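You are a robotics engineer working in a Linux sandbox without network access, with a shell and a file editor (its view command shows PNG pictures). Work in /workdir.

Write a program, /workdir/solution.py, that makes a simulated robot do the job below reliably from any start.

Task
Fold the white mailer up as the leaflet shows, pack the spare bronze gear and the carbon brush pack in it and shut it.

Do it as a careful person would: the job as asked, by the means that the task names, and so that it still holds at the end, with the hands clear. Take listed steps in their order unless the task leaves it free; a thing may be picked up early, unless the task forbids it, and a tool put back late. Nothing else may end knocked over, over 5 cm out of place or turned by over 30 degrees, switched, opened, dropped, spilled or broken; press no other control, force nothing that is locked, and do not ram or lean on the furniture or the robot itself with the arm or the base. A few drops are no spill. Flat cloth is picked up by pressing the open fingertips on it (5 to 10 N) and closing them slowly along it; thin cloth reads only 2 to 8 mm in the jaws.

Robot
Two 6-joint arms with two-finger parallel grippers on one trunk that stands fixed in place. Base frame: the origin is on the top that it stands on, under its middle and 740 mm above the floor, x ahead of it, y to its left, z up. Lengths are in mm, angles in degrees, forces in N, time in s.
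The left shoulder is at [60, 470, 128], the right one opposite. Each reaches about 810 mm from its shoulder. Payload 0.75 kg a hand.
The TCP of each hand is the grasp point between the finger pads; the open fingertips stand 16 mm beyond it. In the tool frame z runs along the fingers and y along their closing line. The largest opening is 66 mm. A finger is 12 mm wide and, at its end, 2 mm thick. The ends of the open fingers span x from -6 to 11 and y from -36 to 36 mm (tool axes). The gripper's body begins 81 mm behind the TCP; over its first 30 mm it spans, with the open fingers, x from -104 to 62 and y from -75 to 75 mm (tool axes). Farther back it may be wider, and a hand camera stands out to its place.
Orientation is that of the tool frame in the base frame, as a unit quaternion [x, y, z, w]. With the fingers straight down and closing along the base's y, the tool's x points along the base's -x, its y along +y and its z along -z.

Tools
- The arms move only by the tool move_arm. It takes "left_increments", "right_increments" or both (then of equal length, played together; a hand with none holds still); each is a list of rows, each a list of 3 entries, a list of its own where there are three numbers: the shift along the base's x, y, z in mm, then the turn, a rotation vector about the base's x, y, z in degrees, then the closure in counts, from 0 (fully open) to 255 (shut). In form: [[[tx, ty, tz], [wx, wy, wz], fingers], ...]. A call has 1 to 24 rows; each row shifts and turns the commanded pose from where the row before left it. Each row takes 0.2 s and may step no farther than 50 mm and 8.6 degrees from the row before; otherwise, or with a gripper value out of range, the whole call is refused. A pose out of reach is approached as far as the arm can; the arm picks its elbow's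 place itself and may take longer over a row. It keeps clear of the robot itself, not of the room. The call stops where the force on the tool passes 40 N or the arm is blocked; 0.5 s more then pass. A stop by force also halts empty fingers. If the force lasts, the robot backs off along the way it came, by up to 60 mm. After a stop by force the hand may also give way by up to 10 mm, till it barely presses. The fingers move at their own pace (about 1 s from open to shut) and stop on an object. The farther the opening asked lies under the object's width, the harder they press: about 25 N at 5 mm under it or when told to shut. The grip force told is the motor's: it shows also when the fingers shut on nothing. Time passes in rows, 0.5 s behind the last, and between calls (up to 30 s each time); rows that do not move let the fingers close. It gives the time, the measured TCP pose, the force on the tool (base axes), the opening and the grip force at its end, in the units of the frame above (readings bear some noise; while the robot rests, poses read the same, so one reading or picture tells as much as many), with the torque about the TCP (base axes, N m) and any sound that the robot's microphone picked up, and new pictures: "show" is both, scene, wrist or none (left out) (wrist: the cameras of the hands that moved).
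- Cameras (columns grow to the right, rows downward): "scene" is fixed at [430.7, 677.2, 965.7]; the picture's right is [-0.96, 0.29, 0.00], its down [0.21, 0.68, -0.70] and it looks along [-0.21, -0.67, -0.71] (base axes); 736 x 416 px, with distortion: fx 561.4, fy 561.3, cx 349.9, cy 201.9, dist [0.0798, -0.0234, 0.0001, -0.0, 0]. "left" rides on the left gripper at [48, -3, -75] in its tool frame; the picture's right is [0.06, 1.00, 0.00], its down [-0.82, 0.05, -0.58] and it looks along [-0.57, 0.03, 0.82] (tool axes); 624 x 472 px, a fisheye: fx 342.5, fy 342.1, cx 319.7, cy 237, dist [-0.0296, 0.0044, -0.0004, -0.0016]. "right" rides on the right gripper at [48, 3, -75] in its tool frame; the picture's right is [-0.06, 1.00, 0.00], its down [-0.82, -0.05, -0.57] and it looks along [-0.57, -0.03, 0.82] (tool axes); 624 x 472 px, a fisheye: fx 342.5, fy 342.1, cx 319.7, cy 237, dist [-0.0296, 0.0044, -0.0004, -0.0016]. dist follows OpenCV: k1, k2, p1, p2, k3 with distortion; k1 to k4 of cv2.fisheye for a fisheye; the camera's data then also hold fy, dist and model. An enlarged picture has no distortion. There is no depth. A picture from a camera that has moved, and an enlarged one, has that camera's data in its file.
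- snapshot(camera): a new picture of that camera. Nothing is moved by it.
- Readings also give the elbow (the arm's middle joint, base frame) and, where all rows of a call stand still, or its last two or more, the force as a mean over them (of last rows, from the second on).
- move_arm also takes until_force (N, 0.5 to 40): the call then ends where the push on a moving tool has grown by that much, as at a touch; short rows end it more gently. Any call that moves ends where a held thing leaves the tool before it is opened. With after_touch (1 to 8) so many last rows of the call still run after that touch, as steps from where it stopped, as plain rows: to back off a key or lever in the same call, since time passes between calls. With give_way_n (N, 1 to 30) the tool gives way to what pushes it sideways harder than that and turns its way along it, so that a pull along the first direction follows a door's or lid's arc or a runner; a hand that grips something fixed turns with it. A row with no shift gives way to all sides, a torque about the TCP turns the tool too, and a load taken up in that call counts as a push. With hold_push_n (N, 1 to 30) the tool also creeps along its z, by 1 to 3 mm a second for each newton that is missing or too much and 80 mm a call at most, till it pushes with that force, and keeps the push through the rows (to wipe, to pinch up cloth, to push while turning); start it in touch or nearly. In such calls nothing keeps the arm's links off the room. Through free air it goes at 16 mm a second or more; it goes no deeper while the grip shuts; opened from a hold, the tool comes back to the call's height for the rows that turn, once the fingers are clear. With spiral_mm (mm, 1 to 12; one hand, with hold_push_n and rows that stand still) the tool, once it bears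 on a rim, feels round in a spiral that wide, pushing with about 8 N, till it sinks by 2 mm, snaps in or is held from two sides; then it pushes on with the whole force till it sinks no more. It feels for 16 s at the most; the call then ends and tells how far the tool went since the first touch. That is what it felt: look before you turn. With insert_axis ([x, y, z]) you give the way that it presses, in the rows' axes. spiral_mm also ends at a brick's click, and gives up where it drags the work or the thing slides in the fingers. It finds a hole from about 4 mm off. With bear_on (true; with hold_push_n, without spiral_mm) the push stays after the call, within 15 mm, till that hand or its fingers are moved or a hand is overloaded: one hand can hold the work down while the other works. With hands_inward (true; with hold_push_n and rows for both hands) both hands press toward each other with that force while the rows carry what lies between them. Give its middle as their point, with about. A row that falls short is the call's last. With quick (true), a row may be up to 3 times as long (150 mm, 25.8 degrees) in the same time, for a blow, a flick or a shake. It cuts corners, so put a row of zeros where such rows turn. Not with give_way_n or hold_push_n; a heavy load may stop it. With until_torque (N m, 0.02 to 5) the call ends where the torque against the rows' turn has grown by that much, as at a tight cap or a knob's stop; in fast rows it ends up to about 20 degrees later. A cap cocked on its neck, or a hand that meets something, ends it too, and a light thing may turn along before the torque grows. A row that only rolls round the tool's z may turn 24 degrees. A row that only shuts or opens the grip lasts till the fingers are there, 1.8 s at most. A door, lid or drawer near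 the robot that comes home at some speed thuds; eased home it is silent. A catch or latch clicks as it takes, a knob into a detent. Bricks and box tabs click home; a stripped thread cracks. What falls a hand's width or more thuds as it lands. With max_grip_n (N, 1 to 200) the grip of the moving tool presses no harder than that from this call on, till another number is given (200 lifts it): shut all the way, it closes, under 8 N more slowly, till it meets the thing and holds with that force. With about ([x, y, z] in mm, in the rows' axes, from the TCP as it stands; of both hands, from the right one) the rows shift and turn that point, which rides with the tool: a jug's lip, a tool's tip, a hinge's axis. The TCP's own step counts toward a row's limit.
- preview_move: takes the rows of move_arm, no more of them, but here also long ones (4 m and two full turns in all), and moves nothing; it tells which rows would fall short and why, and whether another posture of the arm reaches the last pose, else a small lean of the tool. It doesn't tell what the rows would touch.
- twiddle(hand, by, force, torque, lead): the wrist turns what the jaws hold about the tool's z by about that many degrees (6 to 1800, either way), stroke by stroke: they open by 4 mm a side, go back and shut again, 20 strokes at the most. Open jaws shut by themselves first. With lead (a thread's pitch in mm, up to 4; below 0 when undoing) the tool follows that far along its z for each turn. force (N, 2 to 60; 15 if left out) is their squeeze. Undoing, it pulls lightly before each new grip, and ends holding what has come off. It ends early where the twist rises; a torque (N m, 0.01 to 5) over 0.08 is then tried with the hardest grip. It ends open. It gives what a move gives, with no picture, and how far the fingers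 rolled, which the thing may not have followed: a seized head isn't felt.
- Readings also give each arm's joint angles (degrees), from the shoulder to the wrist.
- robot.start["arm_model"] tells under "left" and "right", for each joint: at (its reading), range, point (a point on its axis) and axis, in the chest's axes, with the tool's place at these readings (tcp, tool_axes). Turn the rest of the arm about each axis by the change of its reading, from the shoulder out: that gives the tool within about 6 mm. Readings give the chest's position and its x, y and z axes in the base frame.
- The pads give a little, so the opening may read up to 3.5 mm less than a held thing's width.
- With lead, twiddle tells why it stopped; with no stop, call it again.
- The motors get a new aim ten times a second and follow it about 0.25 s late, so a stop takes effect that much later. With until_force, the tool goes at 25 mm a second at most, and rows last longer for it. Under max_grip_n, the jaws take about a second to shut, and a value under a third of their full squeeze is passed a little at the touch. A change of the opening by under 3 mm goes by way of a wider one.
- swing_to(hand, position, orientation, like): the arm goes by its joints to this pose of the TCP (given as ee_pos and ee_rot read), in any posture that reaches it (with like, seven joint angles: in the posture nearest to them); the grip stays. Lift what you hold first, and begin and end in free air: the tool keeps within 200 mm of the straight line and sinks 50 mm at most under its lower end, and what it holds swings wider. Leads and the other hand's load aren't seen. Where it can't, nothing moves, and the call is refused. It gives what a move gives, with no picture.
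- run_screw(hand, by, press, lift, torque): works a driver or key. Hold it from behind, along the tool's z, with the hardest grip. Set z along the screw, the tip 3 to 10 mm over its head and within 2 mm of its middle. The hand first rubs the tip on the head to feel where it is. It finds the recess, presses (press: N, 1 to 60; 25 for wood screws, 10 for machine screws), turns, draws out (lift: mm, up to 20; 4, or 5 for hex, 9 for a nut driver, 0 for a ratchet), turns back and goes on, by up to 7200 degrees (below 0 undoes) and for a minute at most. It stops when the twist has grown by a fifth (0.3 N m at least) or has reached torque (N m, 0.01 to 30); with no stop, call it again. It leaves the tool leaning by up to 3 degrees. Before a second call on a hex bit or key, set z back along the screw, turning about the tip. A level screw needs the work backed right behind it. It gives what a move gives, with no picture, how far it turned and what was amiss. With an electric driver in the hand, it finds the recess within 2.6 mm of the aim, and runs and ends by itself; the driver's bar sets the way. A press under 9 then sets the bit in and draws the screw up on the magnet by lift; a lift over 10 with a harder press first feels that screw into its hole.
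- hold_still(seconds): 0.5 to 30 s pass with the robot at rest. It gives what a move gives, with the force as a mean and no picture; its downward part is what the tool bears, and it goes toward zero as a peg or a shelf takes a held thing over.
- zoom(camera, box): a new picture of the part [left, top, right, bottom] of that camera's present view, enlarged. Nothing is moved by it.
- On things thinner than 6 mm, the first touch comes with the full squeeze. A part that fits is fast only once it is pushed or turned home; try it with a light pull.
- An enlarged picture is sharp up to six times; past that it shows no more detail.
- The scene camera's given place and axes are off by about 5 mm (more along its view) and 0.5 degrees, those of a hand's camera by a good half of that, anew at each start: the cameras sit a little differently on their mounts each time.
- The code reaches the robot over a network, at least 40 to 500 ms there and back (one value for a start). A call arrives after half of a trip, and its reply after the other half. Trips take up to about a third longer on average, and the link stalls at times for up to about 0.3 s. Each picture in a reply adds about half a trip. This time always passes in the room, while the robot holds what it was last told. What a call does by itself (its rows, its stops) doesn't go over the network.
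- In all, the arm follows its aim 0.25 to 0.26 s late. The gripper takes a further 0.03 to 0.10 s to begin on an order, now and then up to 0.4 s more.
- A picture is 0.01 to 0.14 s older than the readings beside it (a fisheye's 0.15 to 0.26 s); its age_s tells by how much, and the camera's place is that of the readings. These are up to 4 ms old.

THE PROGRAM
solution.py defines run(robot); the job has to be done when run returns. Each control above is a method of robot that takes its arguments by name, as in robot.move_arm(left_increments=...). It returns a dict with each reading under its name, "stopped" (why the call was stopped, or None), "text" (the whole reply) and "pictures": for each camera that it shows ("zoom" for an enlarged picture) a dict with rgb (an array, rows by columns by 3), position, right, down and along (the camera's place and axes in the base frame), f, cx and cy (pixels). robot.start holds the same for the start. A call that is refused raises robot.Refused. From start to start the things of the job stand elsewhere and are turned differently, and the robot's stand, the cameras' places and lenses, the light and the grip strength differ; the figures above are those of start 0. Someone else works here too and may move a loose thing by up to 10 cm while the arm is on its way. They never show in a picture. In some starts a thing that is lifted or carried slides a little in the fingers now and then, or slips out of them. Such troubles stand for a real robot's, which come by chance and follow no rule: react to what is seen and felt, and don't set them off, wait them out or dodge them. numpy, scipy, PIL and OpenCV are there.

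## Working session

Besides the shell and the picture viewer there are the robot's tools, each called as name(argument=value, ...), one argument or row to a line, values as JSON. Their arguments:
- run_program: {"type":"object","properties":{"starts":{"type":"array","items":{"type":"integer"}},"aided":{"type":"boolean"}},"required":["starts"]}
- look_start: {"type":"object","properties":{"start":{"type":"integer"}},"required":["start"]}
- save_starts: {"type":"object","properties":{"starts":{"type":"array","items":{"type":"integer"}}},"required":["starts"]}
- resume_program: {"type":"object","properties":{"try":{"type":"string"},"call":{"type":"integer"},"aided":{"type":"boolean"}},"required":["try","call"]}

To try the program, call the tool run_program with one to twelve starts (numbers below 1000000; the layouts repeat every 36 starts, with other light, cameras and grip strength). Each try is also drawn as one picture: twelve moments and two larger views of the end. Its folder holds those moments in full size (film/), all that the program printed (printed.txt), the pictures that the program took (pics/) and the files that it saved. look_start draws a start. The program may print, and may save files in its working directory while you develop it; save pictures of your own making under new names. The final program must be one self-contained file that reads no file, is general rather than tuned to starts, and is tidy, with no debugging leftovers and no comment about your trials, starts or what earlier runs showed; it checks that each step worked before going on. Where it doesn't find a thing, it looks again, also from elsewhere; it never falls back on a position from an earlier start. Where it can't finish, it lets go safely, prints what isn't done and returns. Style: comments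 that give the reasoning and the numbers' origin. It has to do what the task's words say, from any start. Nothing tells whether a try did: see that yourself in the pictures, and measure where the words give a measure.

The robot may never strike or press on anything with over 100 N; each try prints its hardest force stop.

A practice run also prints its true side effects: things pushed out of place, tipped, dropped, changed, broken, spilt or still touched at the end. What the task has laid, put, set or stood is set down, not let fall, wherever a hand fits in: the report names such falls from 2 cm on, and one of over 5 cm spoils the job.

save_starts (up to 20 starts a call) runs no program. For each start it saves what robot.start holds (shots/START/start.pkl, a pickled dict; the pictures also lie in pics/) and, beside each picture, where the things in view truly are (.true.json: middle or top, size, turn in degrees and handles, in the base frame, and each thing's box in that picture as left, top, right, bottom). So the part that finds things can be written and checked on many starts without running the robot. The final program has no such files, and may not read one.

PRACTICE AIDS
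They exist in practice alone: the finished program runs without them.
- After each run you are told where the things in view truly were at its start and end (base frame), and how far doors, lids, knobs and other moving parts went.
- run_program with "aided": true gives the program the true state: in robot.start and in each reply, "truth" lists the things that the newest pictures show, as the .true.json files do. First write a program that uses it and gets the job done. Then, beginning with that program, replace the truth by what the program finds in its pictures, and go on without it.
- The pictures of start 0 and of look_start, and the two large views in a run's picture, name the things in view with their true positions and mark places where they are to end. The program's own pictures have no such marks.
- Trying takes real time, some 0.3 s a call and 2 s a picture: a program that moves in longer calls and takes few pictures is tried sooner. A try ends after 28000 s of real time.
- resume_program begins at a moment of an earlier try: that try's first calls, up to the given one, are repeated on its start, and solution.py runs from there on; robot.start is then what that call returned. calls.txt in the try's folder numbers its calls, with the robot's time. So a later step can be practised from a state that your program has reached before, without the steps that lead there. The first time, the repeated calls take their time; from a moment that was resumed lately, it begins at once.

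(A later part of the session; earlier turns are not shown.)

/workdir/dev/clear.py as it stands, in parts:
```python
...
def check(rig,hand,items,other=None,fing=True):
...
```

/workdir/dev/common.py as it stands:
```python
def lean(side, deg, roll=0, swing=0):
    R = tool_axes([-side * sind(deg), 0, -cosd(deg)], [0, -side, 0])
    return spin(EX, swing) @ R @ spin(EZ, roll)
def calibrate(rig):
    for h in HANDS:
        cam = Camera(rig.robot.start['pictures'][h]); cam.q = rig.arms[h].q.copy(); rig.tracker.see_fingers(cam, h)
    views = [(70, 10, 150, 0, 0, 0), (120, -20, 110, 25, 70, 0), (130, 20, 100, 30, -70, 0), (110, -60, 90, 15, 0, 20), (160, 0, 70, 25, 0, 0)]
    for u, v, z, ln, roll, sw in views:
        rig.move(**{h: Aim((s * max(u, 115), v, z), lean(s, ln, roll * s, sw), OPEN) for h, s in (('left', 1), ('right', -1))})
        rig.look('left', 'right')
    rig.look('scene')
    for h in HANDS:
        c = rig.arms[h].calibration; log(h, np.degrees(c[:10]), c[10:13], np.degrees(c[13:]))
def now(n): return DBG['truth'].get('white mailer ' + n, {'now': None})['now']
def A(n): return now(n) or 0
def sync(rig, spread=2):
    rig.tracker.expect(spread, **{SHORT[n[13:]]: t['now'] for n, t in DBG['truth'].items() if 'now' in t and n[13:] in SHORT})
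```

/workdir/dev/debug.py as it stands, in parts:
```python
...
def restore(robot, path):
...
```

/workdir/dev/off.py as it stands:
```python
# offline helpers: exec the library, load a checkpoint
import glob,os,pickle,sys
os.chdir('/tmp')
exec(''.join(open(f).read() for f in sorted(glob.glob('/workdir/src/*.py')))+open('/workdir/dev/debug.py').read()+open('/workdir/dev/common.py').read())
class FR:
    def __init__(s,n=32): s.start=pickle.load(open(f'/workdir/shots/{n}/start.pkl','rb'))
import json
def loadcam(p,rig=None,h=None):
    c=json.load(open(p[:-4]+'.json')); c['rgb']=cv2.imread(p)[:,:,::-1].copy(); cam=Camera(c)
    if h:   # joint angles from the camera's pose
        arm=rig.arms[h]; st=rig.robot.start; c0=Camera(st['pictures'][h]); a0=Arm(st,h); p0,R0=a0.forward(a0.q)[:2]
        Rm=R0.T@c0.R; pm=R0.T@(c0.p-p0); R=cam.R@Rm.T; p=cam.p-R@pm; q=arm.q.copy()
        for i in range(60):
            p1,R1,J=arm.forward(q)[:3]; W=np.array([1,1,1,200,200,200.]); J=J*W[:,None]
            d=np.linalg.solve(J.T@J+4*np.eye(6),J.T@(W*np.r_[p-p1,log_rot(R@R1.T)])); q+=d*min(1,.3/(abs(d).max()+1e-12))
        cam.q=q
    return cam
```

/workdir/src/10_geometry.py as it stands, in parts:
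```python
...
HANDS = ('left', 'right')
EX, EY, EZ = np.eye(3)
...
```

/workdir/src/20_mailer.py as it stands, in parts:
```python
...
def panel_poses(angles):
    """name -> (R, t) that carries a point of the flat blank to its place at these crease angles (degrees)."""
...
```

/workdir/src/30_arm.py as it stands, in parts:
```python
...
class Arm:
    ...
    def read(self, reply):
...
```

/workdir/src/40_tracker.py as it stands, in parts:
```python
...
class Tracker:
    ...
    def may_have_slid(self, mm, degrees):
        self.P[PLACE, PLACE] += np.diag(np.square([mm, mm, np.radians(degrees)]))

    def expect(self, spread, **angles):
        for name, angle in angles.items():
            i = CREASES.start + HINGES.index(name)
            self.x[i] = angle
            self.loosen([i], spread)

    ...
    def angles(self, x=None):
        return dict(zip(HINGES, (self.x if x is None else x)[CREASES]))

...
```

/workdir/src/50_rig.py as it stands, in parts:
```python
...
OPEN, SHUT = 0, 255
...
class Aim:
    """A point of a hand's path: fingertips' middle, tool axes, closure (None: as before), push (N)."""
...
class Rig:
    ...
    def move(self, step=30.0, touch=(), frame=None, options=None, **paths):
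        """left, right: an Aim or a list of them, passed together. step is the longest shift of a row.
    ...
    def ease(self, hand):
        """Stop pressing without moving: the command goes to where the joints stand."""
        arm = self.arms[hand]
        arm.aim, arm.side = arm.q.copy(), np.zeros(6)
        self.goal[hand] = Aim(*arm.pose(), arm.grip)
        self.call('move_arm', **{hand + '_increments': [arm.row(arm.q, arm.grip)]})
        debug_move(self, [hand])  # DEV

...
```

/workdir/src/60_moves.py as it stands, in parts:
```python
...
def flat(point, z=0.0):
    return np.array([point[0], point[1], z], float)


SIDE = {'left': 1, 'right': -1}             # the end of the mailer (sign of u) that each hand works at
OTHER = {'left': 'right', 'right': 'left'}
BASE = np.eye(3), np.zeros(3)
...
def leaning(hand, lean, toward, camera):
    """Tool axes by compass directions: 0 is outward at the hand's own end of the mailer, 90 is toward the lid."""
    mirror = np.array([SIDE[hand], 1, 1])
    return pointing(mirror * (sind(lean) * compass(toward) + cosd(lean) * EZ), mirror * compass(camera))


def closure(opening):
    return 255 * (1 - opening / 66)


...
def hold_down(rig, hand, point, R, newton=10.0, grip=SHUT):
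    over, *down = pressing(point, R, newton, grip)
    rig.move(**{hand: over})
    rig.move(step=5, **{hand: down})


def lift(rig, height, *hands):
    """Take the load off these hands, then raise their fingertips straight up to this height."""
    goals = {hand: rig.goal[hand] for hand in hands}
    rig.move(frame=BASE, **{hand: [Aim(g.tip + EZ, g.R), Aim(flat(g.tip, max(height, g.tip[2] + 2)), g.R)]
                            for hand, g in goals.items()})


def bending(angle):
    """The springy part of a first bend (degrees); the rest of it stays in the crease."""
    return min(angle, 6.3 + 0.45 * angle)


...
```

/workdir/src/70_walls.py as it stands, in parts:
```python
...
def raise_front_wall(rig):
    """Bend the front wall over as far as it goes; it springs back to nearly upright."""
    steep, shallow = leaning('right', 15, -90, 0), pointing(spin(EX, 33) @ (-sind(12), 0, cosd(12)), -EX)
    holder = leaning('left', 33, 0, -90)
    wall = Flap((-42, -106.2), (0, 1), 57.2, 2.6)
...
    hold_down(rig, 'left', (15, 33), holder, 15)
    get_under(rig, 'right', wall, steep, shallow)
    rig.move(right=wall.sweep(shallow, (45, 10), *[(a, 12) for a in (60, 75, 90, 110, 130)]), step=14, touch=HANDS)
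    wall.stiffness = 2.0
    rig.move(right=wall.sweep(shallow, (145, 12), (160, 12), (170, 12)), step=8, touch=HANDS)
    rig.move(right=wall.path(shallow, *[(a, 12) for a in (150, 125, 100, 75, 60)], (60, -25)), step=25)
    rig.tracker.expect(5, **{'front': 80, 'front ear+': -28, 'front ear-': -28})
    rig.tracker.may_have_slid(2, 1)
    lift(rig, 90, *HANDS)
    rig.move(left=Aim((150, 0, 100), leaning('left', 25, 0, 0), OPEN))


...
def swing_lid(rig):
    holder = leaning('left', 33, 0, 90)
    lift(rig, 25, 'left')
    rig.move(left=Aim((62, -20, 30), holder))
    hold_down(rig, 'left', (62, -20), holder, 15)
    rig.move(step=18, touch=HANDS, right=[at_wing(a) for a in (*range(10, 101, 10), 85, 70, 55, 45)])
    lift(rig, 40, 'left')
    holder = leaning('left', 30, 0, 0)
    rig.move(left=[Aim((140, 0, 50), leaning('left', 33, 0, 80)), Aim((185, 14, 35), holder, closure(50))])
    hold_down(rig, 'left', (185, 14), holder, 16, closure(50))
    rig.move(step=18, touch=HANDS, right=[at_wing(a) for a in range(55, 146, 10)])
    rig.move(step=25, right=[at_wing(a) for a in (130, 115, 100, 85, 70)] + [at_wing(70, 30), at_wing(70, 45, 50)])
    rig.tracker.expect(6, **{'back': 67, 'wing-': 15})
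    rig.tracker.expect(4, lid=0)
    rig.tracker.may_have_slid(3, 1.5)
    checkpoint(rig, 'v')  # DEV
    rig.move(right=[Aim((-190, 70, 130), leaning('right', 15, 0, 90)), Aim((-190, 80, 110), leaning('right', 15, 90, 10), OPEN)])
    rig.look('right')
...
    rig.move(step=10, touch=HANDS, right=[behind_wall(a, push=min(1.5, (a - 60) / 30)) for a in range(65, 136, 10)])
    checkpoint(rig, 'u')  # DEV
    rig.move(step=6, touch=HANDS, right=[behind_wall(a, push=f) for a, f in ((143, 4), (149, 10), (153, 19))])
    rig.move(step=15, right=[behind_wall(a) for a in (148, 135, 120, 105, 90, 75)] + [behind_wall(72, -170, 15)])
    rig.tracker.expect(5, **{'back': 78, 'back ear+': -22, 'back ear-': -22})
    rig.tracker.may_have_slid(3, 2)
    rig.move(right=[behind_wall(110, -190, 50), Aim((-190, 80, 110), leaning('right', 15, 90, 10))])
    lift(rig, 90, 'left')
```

```bash
cd /workdir
python3 - <<'E'
s=open('src/70_walls.py').read()
s=s.replace("""85, 70, 55, 45)])
    lift(rig, 40, 'left')""","""85, 70, 55, 47)])
    rig.ease('right')
    lift(rig, 40, 'left')""")
s=s.replace("**{'back': 78, 'back ear+': -22, 'back ear-': -22}","**{'back': 77, 'back ear+': -11, 'back ear-': -11}")
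s=s.replace("**{'front': 80, 'front ear+': -28, 'front ear-': -28}","**{'front': 77, 'front ear+': -18, 'front ear-': -18}")
s+='''

def hold_far_end(rig, hand):
    """Hold the blank by its flat end flap, out of the other hand's way; two fingertips keep it from turning."""
    R, at = leaning(hand, 30, 0, 0), (185 * SIDE[hand], 14)
    rig.move(**{hand: Aim(flat(at, 70), R, closure(50))})
    hold_down(rig, hand, at, R, 14, closure(50))


def at_ear(hand, wall, wall_angle, angle, off=4.0, out=37.0, up=9.0, push=False):
    """Shut fingertips low on an ear's outer face: pushed higher up, it would tip its wall instead of folding."""
    s, ear = SIDE[hand], wall + ' ear' + SIGN[hand]
    lean, toward = (np.interp(angle, (30, 150), values)
                    for values in (((40, 32), (-25, -5)) if wall == 'front' else ((48, 38), (-8, -45))))
    R, t = panel_poses({wall: wall_angle, ear: angle})[ear]
    point = R @ (s * (80 + out), (49 + up) * (1 if wall == 'back' else -1), -off) + t
    return Aim(point, leaning(hand, lean, toward, 90), SHUT, push * R[:, 2] * 1.3 * bending(max(angle, 0)) / out)


def fold_ear(rig, hand, wall):
    """Sweep an ear nearly against its wall; it springs back to a little short of square."""
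    ear = wall + ' ear' + SIGN[hand]
    w, e = (rig.tracker.angles()[name] for name in (wall, ear))
    start = at_ear(hand, wall, w, e, off=14, up=12)
    away = SIDE[hand] * 35 * EX
    rig.move(**{hand: [Aim(start.tip + away + 40 * EZ, start.R, SHUT), Aim(start.tip + away, start.R), start]})
    rig.move(step=10, touch=HANDS, **{hand: [at_ear(hand, wall, w + 2, a, push=True) for a in np.linspace(e, 150, 12)]})
    back = [at_ear(hand, wall, w, a) for a in (125, 100, 75, 55)]
    rig.move(step=20, **{hand: back + [Aim(back[-1].tip + away + 30 * EZ, back[-1].R)]})
    rig.tracker.expect(7, **{ear: 76})
    rig.tracker.expect(5, **{wall: w - 3})
    rig.tracker.may_have_slid(2, 1)
'''
open('src/70_walls.py','w').write(s)
s=open('src/60_moves.py').read()
s=s.replace("OTHER = {","SIGN = {'left': '+', 'right': '-'}\nOTHER = {")
open('src/60_moves.py','w').write(s)
E
cat > /tmp/t.py <<'E'
exec(open('/workdir/dev/off.py').read()); exec(open('/workdir/dev/clear.py').read())
rig=restore(FR(32),'/workdir/runs/054_start32/ck_F.pkl'); sync(rig)
for h in ('right',):
  for wall in ('front','back'):
    k=wall+' ear'+SIGN[h]
    check(rig,h,[(at_ear(h,wall,76,-12,14,up=12),{k:-12})]+[(at_ear(h,wall,76,a),{k:a}) for a in (-12,20,50,80,110,130,150)])
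    rig.tracker.expect(1,**{k:76})
E
python3 /tmp/t.py
```

```text
{'fe-': -12} [-113  -74    8] [ 39  22 112  53  51  -6] rail-table 23, fp-fe- -1, fm-fe- 3
{'fe-': -12} [-115  -64    7] [ 39  21 114  54  50  -6] rail-table 22, fp-fe- -1, fm-fe- 5
{'fe-': 20} [-117  -44   12] [ 41  18 118  55  48  -6] fp-fe- 2, fm-fe- 7
{'fe-': 50} [-108  -27   16] [ 45  15 120  56  44  -4] fp-fe- 4, fm-fe- 10
{'fe-': 80} [-92 -17  19] [ 50  14 121  54  38   1] fp-fe- 7
{'fe-': 110} [-73 -16  19] [ 54  14 118  50  33   9] fp-fe- 3
{'fe-': 130} [-60 -20  18] [ 56  15 116  46  31  15] fp-fe- 1, fm-fe- 5
{'fe-': 150} [-51 -29  16] [ 57  17 113  41  30  21] fp-fe- -1, fm-fe- 2
{'be-': -12} [-113   74    8] [ 61   7 145 113  31 -51] rail-w- 7, fp-be- -1, fm-be- 1
{'be-': -12} [-115   64    7] [ 58   7 144 110  32 -49] rail-table 7, fp-be- 0, fm-be- 8
{'be-': 20} [-117   44   12] [ 54   7 142 102  33 -45] rail-table 12, fp-be- 2, fm-be- 8
{'be-': 50} [-108   27   16] [ 51  10 135  84  37 -29] rail-table 19, fp-be- 5, fm-be- 11
{'be-': 80} [-92  17  19] [ 50  14 125  68  42 -12] fp-be- 8
{'be-': 110} [-73  16  19] [ 52  18 116  57  48   0] fp-fe- -1, fm-fe- 1
{'be-': 130} [-60  20  18] [ 53  21 110  51  52   8] fp-be- 7, fm-fe- -1
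{'be-': 150} [-51  29  16] [ 55  23 106  47  55  16] fp-be- 6, fm-fe- -0
```

```bash
cd /workdir && ls src dev && wc -l src/* && cat src/70_walls.py
```

```text
dev:
base0.py
base1.py
build.py
cam.py
clear.py
common.py
debug.py
e1.py
e10.py
e11.py
e12.py
e13.py
e14.py
e15.py
e16.py
e17.py
e18.py
e19.py
e2.py
e20.py
e21.py
e22.py
e3.py
e4.py
e5.py
e6.py
e7.py
e8.py
e9.py
errfit.py
fake.py
fitcam.py
kin.py
last.sh
model.py
mont.py
off.py
ortho.py

src:
10_geometry.py
20_mailer.py
30_arm.py
40_tracker.py
50_rig.py
60_moves.py
70_walls.py
   87 src/10_geometry.py
   76 src/20_mailer.py
  140 src/30_arm.py
  254 src/40_tracker.py
  159 src/50_rig.py
  134 src/60_moves.py
  147 src/70_walls.py
  997 total


# ---------------------------------------------------------------- front and back wall, ears
def look_over(rig, height=110):
    """Both hands look at the mailer from beside its ends."""
    rig.move(**{hand: Aim((170 * s, 0, height), leaning(hand, 20, 0, 90), OPEN) for hand, s in SIDE.items()})
    return rig.look(*HANDS)


def drag(rig, x, y, slack=4.0):
    """Slide the blank to this place, with its lid toward the robot, under a fingertip at each end."""
    for _ in range(5):
        start = rig.tracker.x[PLACE].copy()
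        way = np.array([x, y, np.pi / 2]) - start
        if abs(way[0]) < slack and abs(way[1]) < 10 and abs(way[2]) < np.radians(2):
            return
        aims = {hand: pressing((170 * s, 20), leaning(hand, 15, 0, 90), 7) for hand, s in SIDE.items()}
        rig.move(**{hand: a[0] for hand, a in aims.items()})
        rig.move(step=5, **{hand: a[1:] for hand, a in aims.items()})
        before = [rig.local(hand)[0] for hand in HANDS]
        paths = {}
        for hand, a in aims.items():
            path = paths[hand] = [a[2].moved(*rig.tracker.frame(start + t * way)) for t in np.linspace(0, 1, 7)]
            for aim, last in zip(path[1:], path):
                aim.force += 0.35 * 7 * unit(aim.tip - last.tip + 1e-6)     # the table's friction
        rig.move(step=12, frame=BASE, **paths)
        after = [rig.arms[hand].pose()[0] for hand in HANDS]
        yaw = np.arctan2(*(after[0] - after[1])[1::-1]) - np.arctan2(*(before[0] - before[1])[1::-1])
        middle = np.mean(after, 0) - turn(EZ, yaw) @ np.mean(before, 0)
        rig.tracker.put(middle[0], middle[1], yaw, 4, 1.5)
        for hand in HANDS:
            rig.goal[hand].tip[:2] = rig.arms[hand].pose()[0][:2]
        lift(rig, 30, *HANDS)
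        look_over(rig)
    raise Trouble('the blank could not be slid into place')


def raise_front_wall(rig):
    """Bend the front wall over as far as it goes; it springs back to nearly upright."""
    steep, shallow = leaning('right', 15, -90, 0), pointing(spin(EX, 33) @ (-sind(12), 0, cosd(12)), -EX)
    holder = leaning('left', 33, 0, -90)
    wall = Flap((-42, -106.2), (0, 1), 57.2, 2.6)
    rig.move(right=lower_finger((-42, -112, 30), steep), left=[Aim((100, 20, 80), leaning('left', 25, 0, 0), SHUT), Aim((15, 33, 30), holder)])
    hold_down(rig, 'left', (15, 33), holder, 15)
    get_under(rig, 'right', wall, steep, shallow)
    rig.move(right=wall.sweep(shallow, (45, 10), *[(a, 12) for a in (60, 75, 90, 110, 130)]), step=14, touch=HANDS)
    wall.stiffness = 2.0
    rig.move(right=wall.sweep(shallow, (145, 12), (160, 12), (170, 12)), step=8, touch=HANDS)
    rig.move(right=wall.path(shallow, *[(a, 12) for a in (150, 125, 100, 75, 60)], (60, -25)), step=25)
    rig.tracker.expect(5, **{'front': 77, 'front ear+': -18, 'front ear-': -18})
    rig.tracker.may_have_slid(2, 1)
    lift(rig, 90, *HANDS)
    rig.move(left=Aim((150, 0, 100), leaning('left', 25, 0, 0), OPEN))


def raise_back_wall(rig):
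    """The back wall has no free edge: lift it by the lid's wing, then press on it from behind."""
    holder = leaning('left', 33, 0, 90)
    steep, shallow = leaning('right', 15, 0, 90), pointing(spin(EX, 18) @ (-sind(33), 0, cosd(33)), EY)
    wing = Flap((-120, 162), (1, 0), 48.4, 0.8)
    rig.move(left=Aim((70, 150, 90), holder, SHUT), right=lower_finger((-124, 162, 60), steep))
    hold_down(rig, 'left', (50, 162), holder, 15)
    get_under(rig, 'right', wing, steep, shallow)

    rig.move(step=8, touch=HANDS, right=[by_finger(on_panel('wing-', (u, 162, 0), **{'wing-': a}), shallow, w, -EX)
                                        for u, a, w in ((-110, 40, 55), (-107, 48, 35))] + [at_wing(0, 14)])
    rig.grip('right', SHUT)
    checkpoint(rig, 'w')  # DEV
    swing_lid(rig)


def at_wing(back, opening=0.0, out=0.0):
    """The right hand at its wing, leaning outward; the wing's own crease makes up the difference."""
    along = -spin(EX, 0.6 * max(0, back - 100)) @ leaning('right', 42, -25, 0)[:, 2]
    bend = np.degrees(np.arctan2(along @ spin(EX, back) @ EZ, -along[0]))
    R, t = panel_poses({'back': back, 'wing-': bend})['wing-']
    return Aim(R @ (-106, 162, CARD / 2) + t + out * along, tool_axes(-along, R[:, 2]), closure(opening))


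def behind_wall(back, u=-60, off=1.0, push=0.0):
    """The right hand's shut fingertips behind the back wall, with the hand kept behind the lid."""
    lean, toward, v = (np.interp(back, (60, 100, 125, 150), values)
                       for values in ((64, 48, 30, 14), (48, 68, 80, 90), (128, 116, 97, 96)))
    R = pointing(-leaning('right', lean, toward, 0)[:, 2], -EX)
    return Aim(on_panel('back', (u, v, -off), back=back), R, SHUT, push * spin(EX, back) @ EZ)


def swing_lid(rig):
    holder = leaning('left', 33, 0, 90)
    lift(rig, 25, 'left')
    rig.move(left=Aim((62, -20, 30), holder))
    hold_down(rig, 'left', (62, -20), holder, 15)
    rig.move(step=18, touch=HANDS, right=[at_wing(a) for a in (*range(10, 101, 10), 85, 70, 55, 47)])
    rig.ease('right')
    lift(rig, 40, 'left')
    holder = leaning('left', 30, 0, 0)
    rig.move(left=[Aim((140, 0, 50), leaning('left', 33, 0, 80)), Aim((185, 14, 35), holder, closure(50))])
    hold_down(rig, 'left', (185, 14), holder, 16, closure(50))
    rig.move(step=18, touch=HANDS, right=[at_wing(a) for a in range(55, 146, 10)])
    rig.move(step=25, right=[at_wing(a) for a in (130, 115, 100, 85, 70)] + [at_wing(70, 30), at_wing(70, 45, 50)])
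    rig.tracker.expect(6, **{'back': 67, 'wing-': 15})
    rig.tracker.expect(4, lid=0)
    rig.tracker.may_have_slid(3, 1.5)
    checkpoint(rig, 'v')  # DEV
    rig.move(right=[Aim((-190, 70, 130), leaning('right', 15, 0, 90)), Aim((-190, 80, 110), leaning('right', 15, 90, 10), OPEN)])
    rig.look('right')
    rig.move(right=[behind_wall(110, -190, 50), behind_wall(80, -180, 30), behind_wall(60, -160, 10), behind_wall(60, -60, 10)])
    rig.move(step=10, touch=HANDS, right=[behind_wall(a, push=min(1.5, (a - 60) / 30)) for a in range(65, 136, 10)])
    checkpoint(rig, 'u')  # DEV
    rig.move(step=6, touch=HANDS, right=[behind_wall(a, push=f) for a, f in ((143, 4), (149, 10), (153, 19))])
    rig.move(step=15, right=[behind_wall(a) for a in (148, 135, 120, 105, 90, 75)] + [behind_wall(72, -170, 15)])
    rig.tracker.expect(5, **{'back': 77, 'back ear+': -11, 'back ear-': -11})
    rig.tracker.may_have_slid(3, 2)
    rig.move(right=[behind_wall(110, -190, 50), Aim((-190, 80, 110), leaning('right', 15, 90, 10))])
    lift(rig, 90, 'left')


def hold_far_end(rig, hand):
    """Hold the blank by its flat end flap, out of the other hand's way; two fingertips keep it from turning."""
    R, at = leaning(hand, 30, 0, 0), (185 * SIDE[hand], 14)
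    rig.move(**{hand: Aim(flat(at, 70), R, closure(50))})
    hold_down(rig, hand, at, R, 14, closure(50))


def at_ear(hand, wall, wall_angle, angle, off=4.0, out=37.0, up=9.0, push=False):
    """Shut fingertips low on an ear's outer face: pushed higher up, it would tip its wall instead of folding."""
    s, ear = SIDE[hand], wall + ' ear' + SIGN[hand]
    lean, toward = (np.interp(angle, (30, 150), values)
                    for values in (((40, 32), (-25, -5)) if wall == 'front' else ((48, 38), (-8, -45))))
    R, t = panel_poses({wall: wall_angle, ear: angle})[ear]
    point = R @ (s * (80 + out), (49 + up) * (1 if wall == 'back' else -1), -off) + t
    return Aim(point, leaning(hand, lean, toward, 90), SHUT, push * R[:, 2] * 1.3 * bending(max(angle, 0)) / out)


def fold_ear(rig, hand, wall):
    """Sweep an ear nearly against its wall; it springs back to a little short of square."""
    ear = wall + ' ear' + SIGN[hand]
    w, e = (rig.tracker.angles()[name] for name in (wall, ear))
    start = at_ear(hand, wall, w, e, off=14, up=12)
    away = SIDE[hand] * 35 * EX
    rig.move(**{hand: [Aim(start.tip + away + 40 * EZ, start.R, SHUT), Aim(start.tip + away, start.R), start]})
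    rig.move(step=10, touch=HANDS, **{hand: [at_ear(hand, wall, w + 2, a, push=True) for a in np.linspace(e, 150, 12)]})
    back = [at_ear(hand, wall, w, a) for a in (125, 100, 75, 55)]
    rig.move(step=20, **{hand: back + [Aim(back[-1].tip + away + 30 * EZ, back[-1].R)]})
    rig.tracker.expect(7, **{ear: 76})
    rig.tracker.expect(5, **{wall: w - 3})
    rig.tracker.may_have_slid(2, 1)
```

```bash
cd /workdir && cat src/60_moves.py && cat src/50_rig.py
```

```text
# ---------------------------------------------------------------- ways to handle card
def flat(point, z=0.0):
    return np.array([point[0], point[1], z], float)


SIDE = {'left': 1, 'right': -1}             # the end of the mailer (sign of u) that each hand works at
SIGN = {'left': '+', 'right': '-'}
OTHER = {'left': 'right', 'right': 'left'}
BASE = np.eye(3), np.zeros(3)


def compass(degrees):
    return np.array([cosd(degrees), sind(degrees), 0.0])


def pointing(back, camera):
    """Tool axes with the wrist in the direction back from the fingertips, and the hand's camera on that side."""
    return tool_axes(-unit(back), np.cross(-unit(back), camera))


def leaning(hand, lean, toward, camera):
    """Tool axes by compass directions: 0 is outward at the hand's own end of the mailer, 90 is toward the lid."""
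    mirror = np.array([SIDE[hand], 1, 1])
    return pointing(mirror * (sind(lean) * compass(toward) + cosd(lean) * EZ), mirror * compass(camera))


def closure(opening):
    return 255 * (1 - opening / 66)


def on_panel(name, point, **angles):
    """Where a point of the flat blank lies at these crease angles."""
    R, t = panel_poses(angles)[name]
    return R @ np.asarray(point, float) + t


def finger_offset(R, opening=66.0):
    """From the fingertips' middle to the lowest point of the lower fingertip's pad."""
    return -opening / 2 * np.sign(R[2, 1]) * R[:, 1] - 5.5 * np.clip(R[2, 0] / .15, -1, 1) * R[:, 0]


def lower_finger(point, R, force=(0, 0, 0)):
    """The aim that puts the lower of the open fingertips at a point."""
    return Aim(np.asarray(point, float) - finger_offset(R), R, OPEN, force)


def pressing(point, R, newton, grip=SHUT):
    """The aims that bring the fingertips down on card that lies on the table: over it, near it, pressing."""
    low = CARD + 5 * abs(R[2, 0])           # a tilted fingertip meets the card with its corner
    return [Aim(flat(point, low + up), R, grip, -force * EZ) for up, force in ((15, 0), (2, 0), (0, newton))]


def hold_down(rig, hand, point, R, newton=10.0, grip=SHUT):
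    over, *down = pressing(point, R, newton, grip)
    rig.move(**{hand: over})
    rig.move(step=5, **{hand: down})


def lift(rig, height, *hands):
    """Take the load off these hands, then raise their fingertips straight up to this height."""
    goals = {hand: rig.goal[hand] for hand in hands}
    rig.move(frame=BASE, **{hand: [Aim(g.tip + EZ, g.R), Aim(flat(g.tip, max(height, g.tip[2] + 2)), g.R)]
                            for hand, g in goals.items()})


def bending(angle):
    """The springy part of a first bend (degrees); the rest of it stays in the crease."""
    return min(angle, 6.3 + 0.45 * angle)


class Flap:
    """A flap that lies on the table, and the fingertip's places about its crease."""

    def __init__(self, edge, inward, radius, stiffness):
        self.inward, self.radius, self.stiffness = flat(inward), radius, stiffness
        self.crease = flat(edge) + radius * self.inward

    def point(self, angle, past):
        """A point at this angle about the crease, so many mm past the flap's edge."""
        return self.crease + (self.radius - past) * (sind(angle) * EZ - cosd(angle) * self.inward)

    def path(self, R, *places):
        return [lower_finger(self.point(angle, past), R) for angle, past in places]

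    def sweep(self, R, *places, strut=0.0):
        """The same with the push that the crease asks for, and one of strut newtons toward the crease."""
        return [lower_finger(self.point(a, past), R, self.stiffness * bending(a) / (self.radius - past)
                             * (cosd(a) * EZ + sind(a) * self.inward)
                             + strut * (cosd(a) * self.inward - sind(a) * EZ)) for a, past in places]


def lag(rig, hand):
    """How far a hand stays behind its goal, in the mailer's frame."""
    return rig.tracker.frame()[0].T @ (rig.goal[hand].tip - rig.arms[hand].pose()[0])


def catch_edge(rig, hand, flap, R):
    """Bring the outer of the open fingers to bear on a flat flap's cut edge, and lift that edge a little.

    The fingertip is set on the table and strained toward the edge. As the load comes off, it slides up to the edge.
    """
    for out in (3, 4, 2, 5):
        rig.move(**{hand: lower_finger(flap.point(0, -out) + 12 * EZ, R)})
        rig.tracker.may_have_slid(1.5, .5)
        rig.look(hand)
        flap.crease[2] = 0
        rig.move(step=4, touch=[hand], **{hand: [lower_finger(flap.point(0, -out) + z * EZ, R) for z in (3, 1, -1.5)]})
        flap.crease[2] = np.clip((rig.local(hand)[0] + finger_offset(R))[2], -1, 2.5)
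        rig.move(step=8, touch=[hand], **{hand: [lower_finger(flap.point(0, past) - EZ, R) for past in (-out, 0, 4)]})
        rig.move(step=8, touch=[hand], **{hand: [
            lower_finger(flap.point(0, 3) + z * EZ, R, push * flap.inward)
            for z, push in ((-1, 1), (-.8, 2), (-.5, 2), (-.2, 2), (.1, 2), (.5, 2), (1, 2), (2, 2), (4, 2.5), (7, 3))]})
        if lag(rig, hand) @ flap.inward > 0:
            return
    raise Trouble('a flap could not be lifted off the table')


def get_under(rig, hand, flap, steep, shallow):
    """Get the outer of the open fingers under a flat flap; it ends there, with the flap at about 30 degrees.

    The fingertip, set on the table, bears on the cut edge, and friction takes the edge up with it. The crease
    keeps some of that bend, so the next pass finds a gap, and the edge lies on the finger's pad.
    """
    catch_edge(rig, hand, flap, steep)
    rig.move(step=8, touch=[hand], **{hand: flap.sweep(steep, (7, 0), strut=4) + flap.sweep(steep, *[(a, 0) for a in range(12, 62, 7)], strut=7)})
    rig.move(step=14, **{hand: flap.path(steep, (50, -12)) + flap.path(shallow, (20, -14), (5, -9))})
    rig.move(step=7, touch=[hand], **{hand: flap.path(shallow, (4, 0), (5, 7)) + flap.sweep(shallow, (14, 8), (24, 8), (32, 8))})


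def by_finger(point, R, opening, toward):
    """The aim that puts one fingertip at a point: the one that lies toward that direction."""
    return Aim(point - opening / 2 * R[:, 1] * np.sign(R[:, 1] @ toward), R, closure(opening))


# ---------------------------------------------------------------- moving
OPEN, SHUT = 0, 255


class Trouble(Exception):
    """A step can't be done or didn't work."""


class Aim:
    """A point of a hand's path: fingertips' middle, tool axes, closure (None: as before), push (N)."""

    def __init__(self, tip, R, grip=None, force=(0, 0, 0)):
        self.tip, self.R, self.grip, self.force = np.array(tip, float), R, grip, np.array(force, float)

    def moved(self, M, origin):
        return Aim(origin + M @ self.tip, M @ self.R, self.grip, M @ self.force)

    def toward(self, other, t):
        return Aim(self.tip + t * (other.tip - self.tip), exp_rot(t * log_rot(other.R @ self.R.T)) @ self.R,
                   other.grip, self.force + t * (other.force - self.force))


class Rig:
    """Moves the hands along paths given in the mailer's frame, and takes pictures into the tracker."""
    carrying = settled = False

    def __init__(self, robot):
        self.robot, self.reply = robot, robot.start
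        self.arms = {hand: Arm(robot.start, hand) for hand in HANDS}
        self.tracker = Tracker(self.arms)
        self.goal = {hand: Aim(*arm.pose(), OPEN) for hand, arm in self.arms.items()}     # base frame

    def call(self, tool, **arguments):
        self.reply = getattr(self.robot, tool)(**arguments)
        self.settled = tool != 'move_arm'
        if 'left_ee_pos' in self.reply:
            for arm in self.arms.values():
                arm.read(self.reply)
        debug_call(self, tool)  # DEV
        return self.reply

    def local(self, hand):
        """Where a hand truly is, in the mailer's frame."""
        (M, origin), (tip, R) = self.tracker.frame(), self.arms[hand].pose()
        return M.T @ (tip - origin), M.T @ R

    def move(self, step=30.0, touch=(), frame=None, options=None, **paths):
        """left, right: an Aim or a list of them, passed together. step is the longest shift of a row.

        touch names the hands that may end up pressing on something without having been told to push.
        """
        M, origin = frame or self.tracker.frame()
        paths = {hand: path if isinstance(path, list) else [path] for hand, path in paths.items()}
        plan, at = {hand: [] for hand in paths}, {hand: self.goal[hand] for hand in paths}
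        count = max(map(len, paths.values()))
        for i in range(count):
            ends, rows = {}, 1.0
            for hand, path in paths.items():
                end = ends[hand] = path[min(i, len(path) - 1)].moved(M, origin)
                end.grip = at[hand].grip if end.grip is None else end.grip
                rows = max(rows, np.linalg.norm(end.tip - at[hand].tip) / step,
                           np.linalg.norm(end.force - at[hand].force) / 4,
                           np.degrees(np.linalg.norm(log_rot(end.R @ at[hand].R.T))) / min(7.0, 0.7 * step))
            rows = int(np.ceil(rows - 1e-6))
            shares = list(np.arange(1, rows + 1) / rows)
            if i == count - 1 and step > 12 and rows > 1:
                shares[-1:] = [1 - 0.3 / rows, 1.0]                 # ease out, or the joints overshoot
            for hand in paths:
                plan[hand] += [at[hand].toward(ends[hand], t) for t in shares]
            at = ends
        for hand, steps in plan.items():
            arm = self.arms[hand]
            q = arm.aim
            for i, aim in enumerate(steps):
                q = arm.solve(aim.tip, aim.R, q)
                if q is None:
                    raise Trouble(f'the {hand} hand cannot reach {np.round(aim.tip)}')
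                steps[i] = (q + arm.give(q, aim.force), aim.grip)
        return self.play(plan, at, touch, options)

    def swing(self, wrist=1, **aims):
        """Go by the joints through free air: this gets past the straight wrist, where poses don't tell the way."""
        M, origin = self.tracker.frame()
        aims = {hand: aim.moved(M, origin) for hand, aim in aims.items()}
        ends, rows = {}, 1
        for hand, aim in aims.items():
            arm = self.arms[hand]
            aim.grip = arm.grip if aim.grip is None else aim.grip
            ends[hand] = arm.posture(aim.tip, aim.R, wrist)
            if ends[hand] is None:
                raise Trouble(f'the {hand} hand cannot reach {np.round(aim.tip)}')
            way = [arm.forward(arm.aim + t * (ends[hand] - arm.aim)) for t in np.linspace(0, 1, 11)]
            for a, b in zip(way, way[1:]):
                rows = max(rows, np.linalg.norm(b[0] - a[0]) / 4, np.degrees(np.linalg.norm(log_rot(b[1] @ a[1].T))) / .75)
            rows = max(rows, np.degrees(np.abs(ends[hand] - arm.aim).max()) / 10)
        rows = int(np.ceil(rows))
        shares = [*np.arange(1, rows) / rows, 1 - .3 / rows, 1]
        plan = {hand: [(self.arms[hand].aim + t * (q - self.arms[hand].aim), aims[hand].grip) for t in shares]
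                for hand, q in ends.items()}
        return self.play(plan, aims)

    def play(self, plan, ends, touch=(), options=None):
        """Send joint paths as rows. False if the robot stopped on the way."""
        first, stops, count = 0, 0, len(next(iter(plan.values())))
        while first < count:
            rows = {hand + '_increments': [self.arms[hand].row(*s) for s in steps[first:first + 24]]
                    for hand, steps in plan.items()}
            reply = self.call('move_arm', **rows, **(options or {}))
            why = reply['stopped'] or ''
            if 'held thing' in why and not self.carrying:
                # Card that gives way between the jaws looks like a lost load to the robot: go on from that row.
                first += int(re.search(r'stopped in row (\d+)', reply['text']).group(1))
                for hand in plan:
                    self.arms[hand].restart(hanging=True)
                stops += 1
                first = min(first, count - 1) if stops < 4 else first
            elif why or any('out of reach' in key for key in reply):
                for hand, arm in self.arms.items():     # a stop sets the commands to where the hands are
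                    if hand in plan or 'force' in why:
                        arm.restart(hanging='force' not in why)
                        self.goal[hand] = Aim(*arm.pose(), arm.grip)
                debug_move(self, plan)  # DEV
                return False
            else:
                first += 24
        for hand in plan:
            self.goal[hand] = ends[hand]
            if hand not in touch and not ends[hand].force.any():
                self.arms[hand].trim(0.6)
        debug_move(self, plan)  # DEV
        return True

    def grip(self, hand, closure, newton=200, rows=1):
        """Move the jaws alone; returns the opening."""
        self.arms[hand].grip = self.goal[hand].grip = closure
        self.call('move_arm', max_grip_n=newton, **{hand + '_increments': [[[0] * 3, [0] * 3, closure]] * rows})
        debug_move(self, [hand])  # DEV
        return self.arms[hand].width

    def ease(self, hand):
        """Stop pressing without moving: the command goes to where the joints stand."""
        arm = self.arms[hand]
        arm.aim, arm.side = arm.q.copy(), np.zeros(6)
        self.goal[hand] = Aim(*arm.pose(), arm.grip)
        self.call('move_arm', **{hand + '_increments': [arm.row(arm.q, arm.grip)]})
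        debug_move(self, [hand])  # DEV

    def picture(self, source):
        if not self.settled:
            self.call('hold_still', seconds=0.7)        # right after a move, pictures lag behind the readings
        cam = Camera(self.call('snapshot', camera=source)['pictures'][source])
        if source != 'scene':
            cam.q = self.arms[source].q.copy()
        return cam

    def look(self, *sources, share=0.6):
        return [self.tracker.update(self.picture(source), source, share) for source in sources]
```

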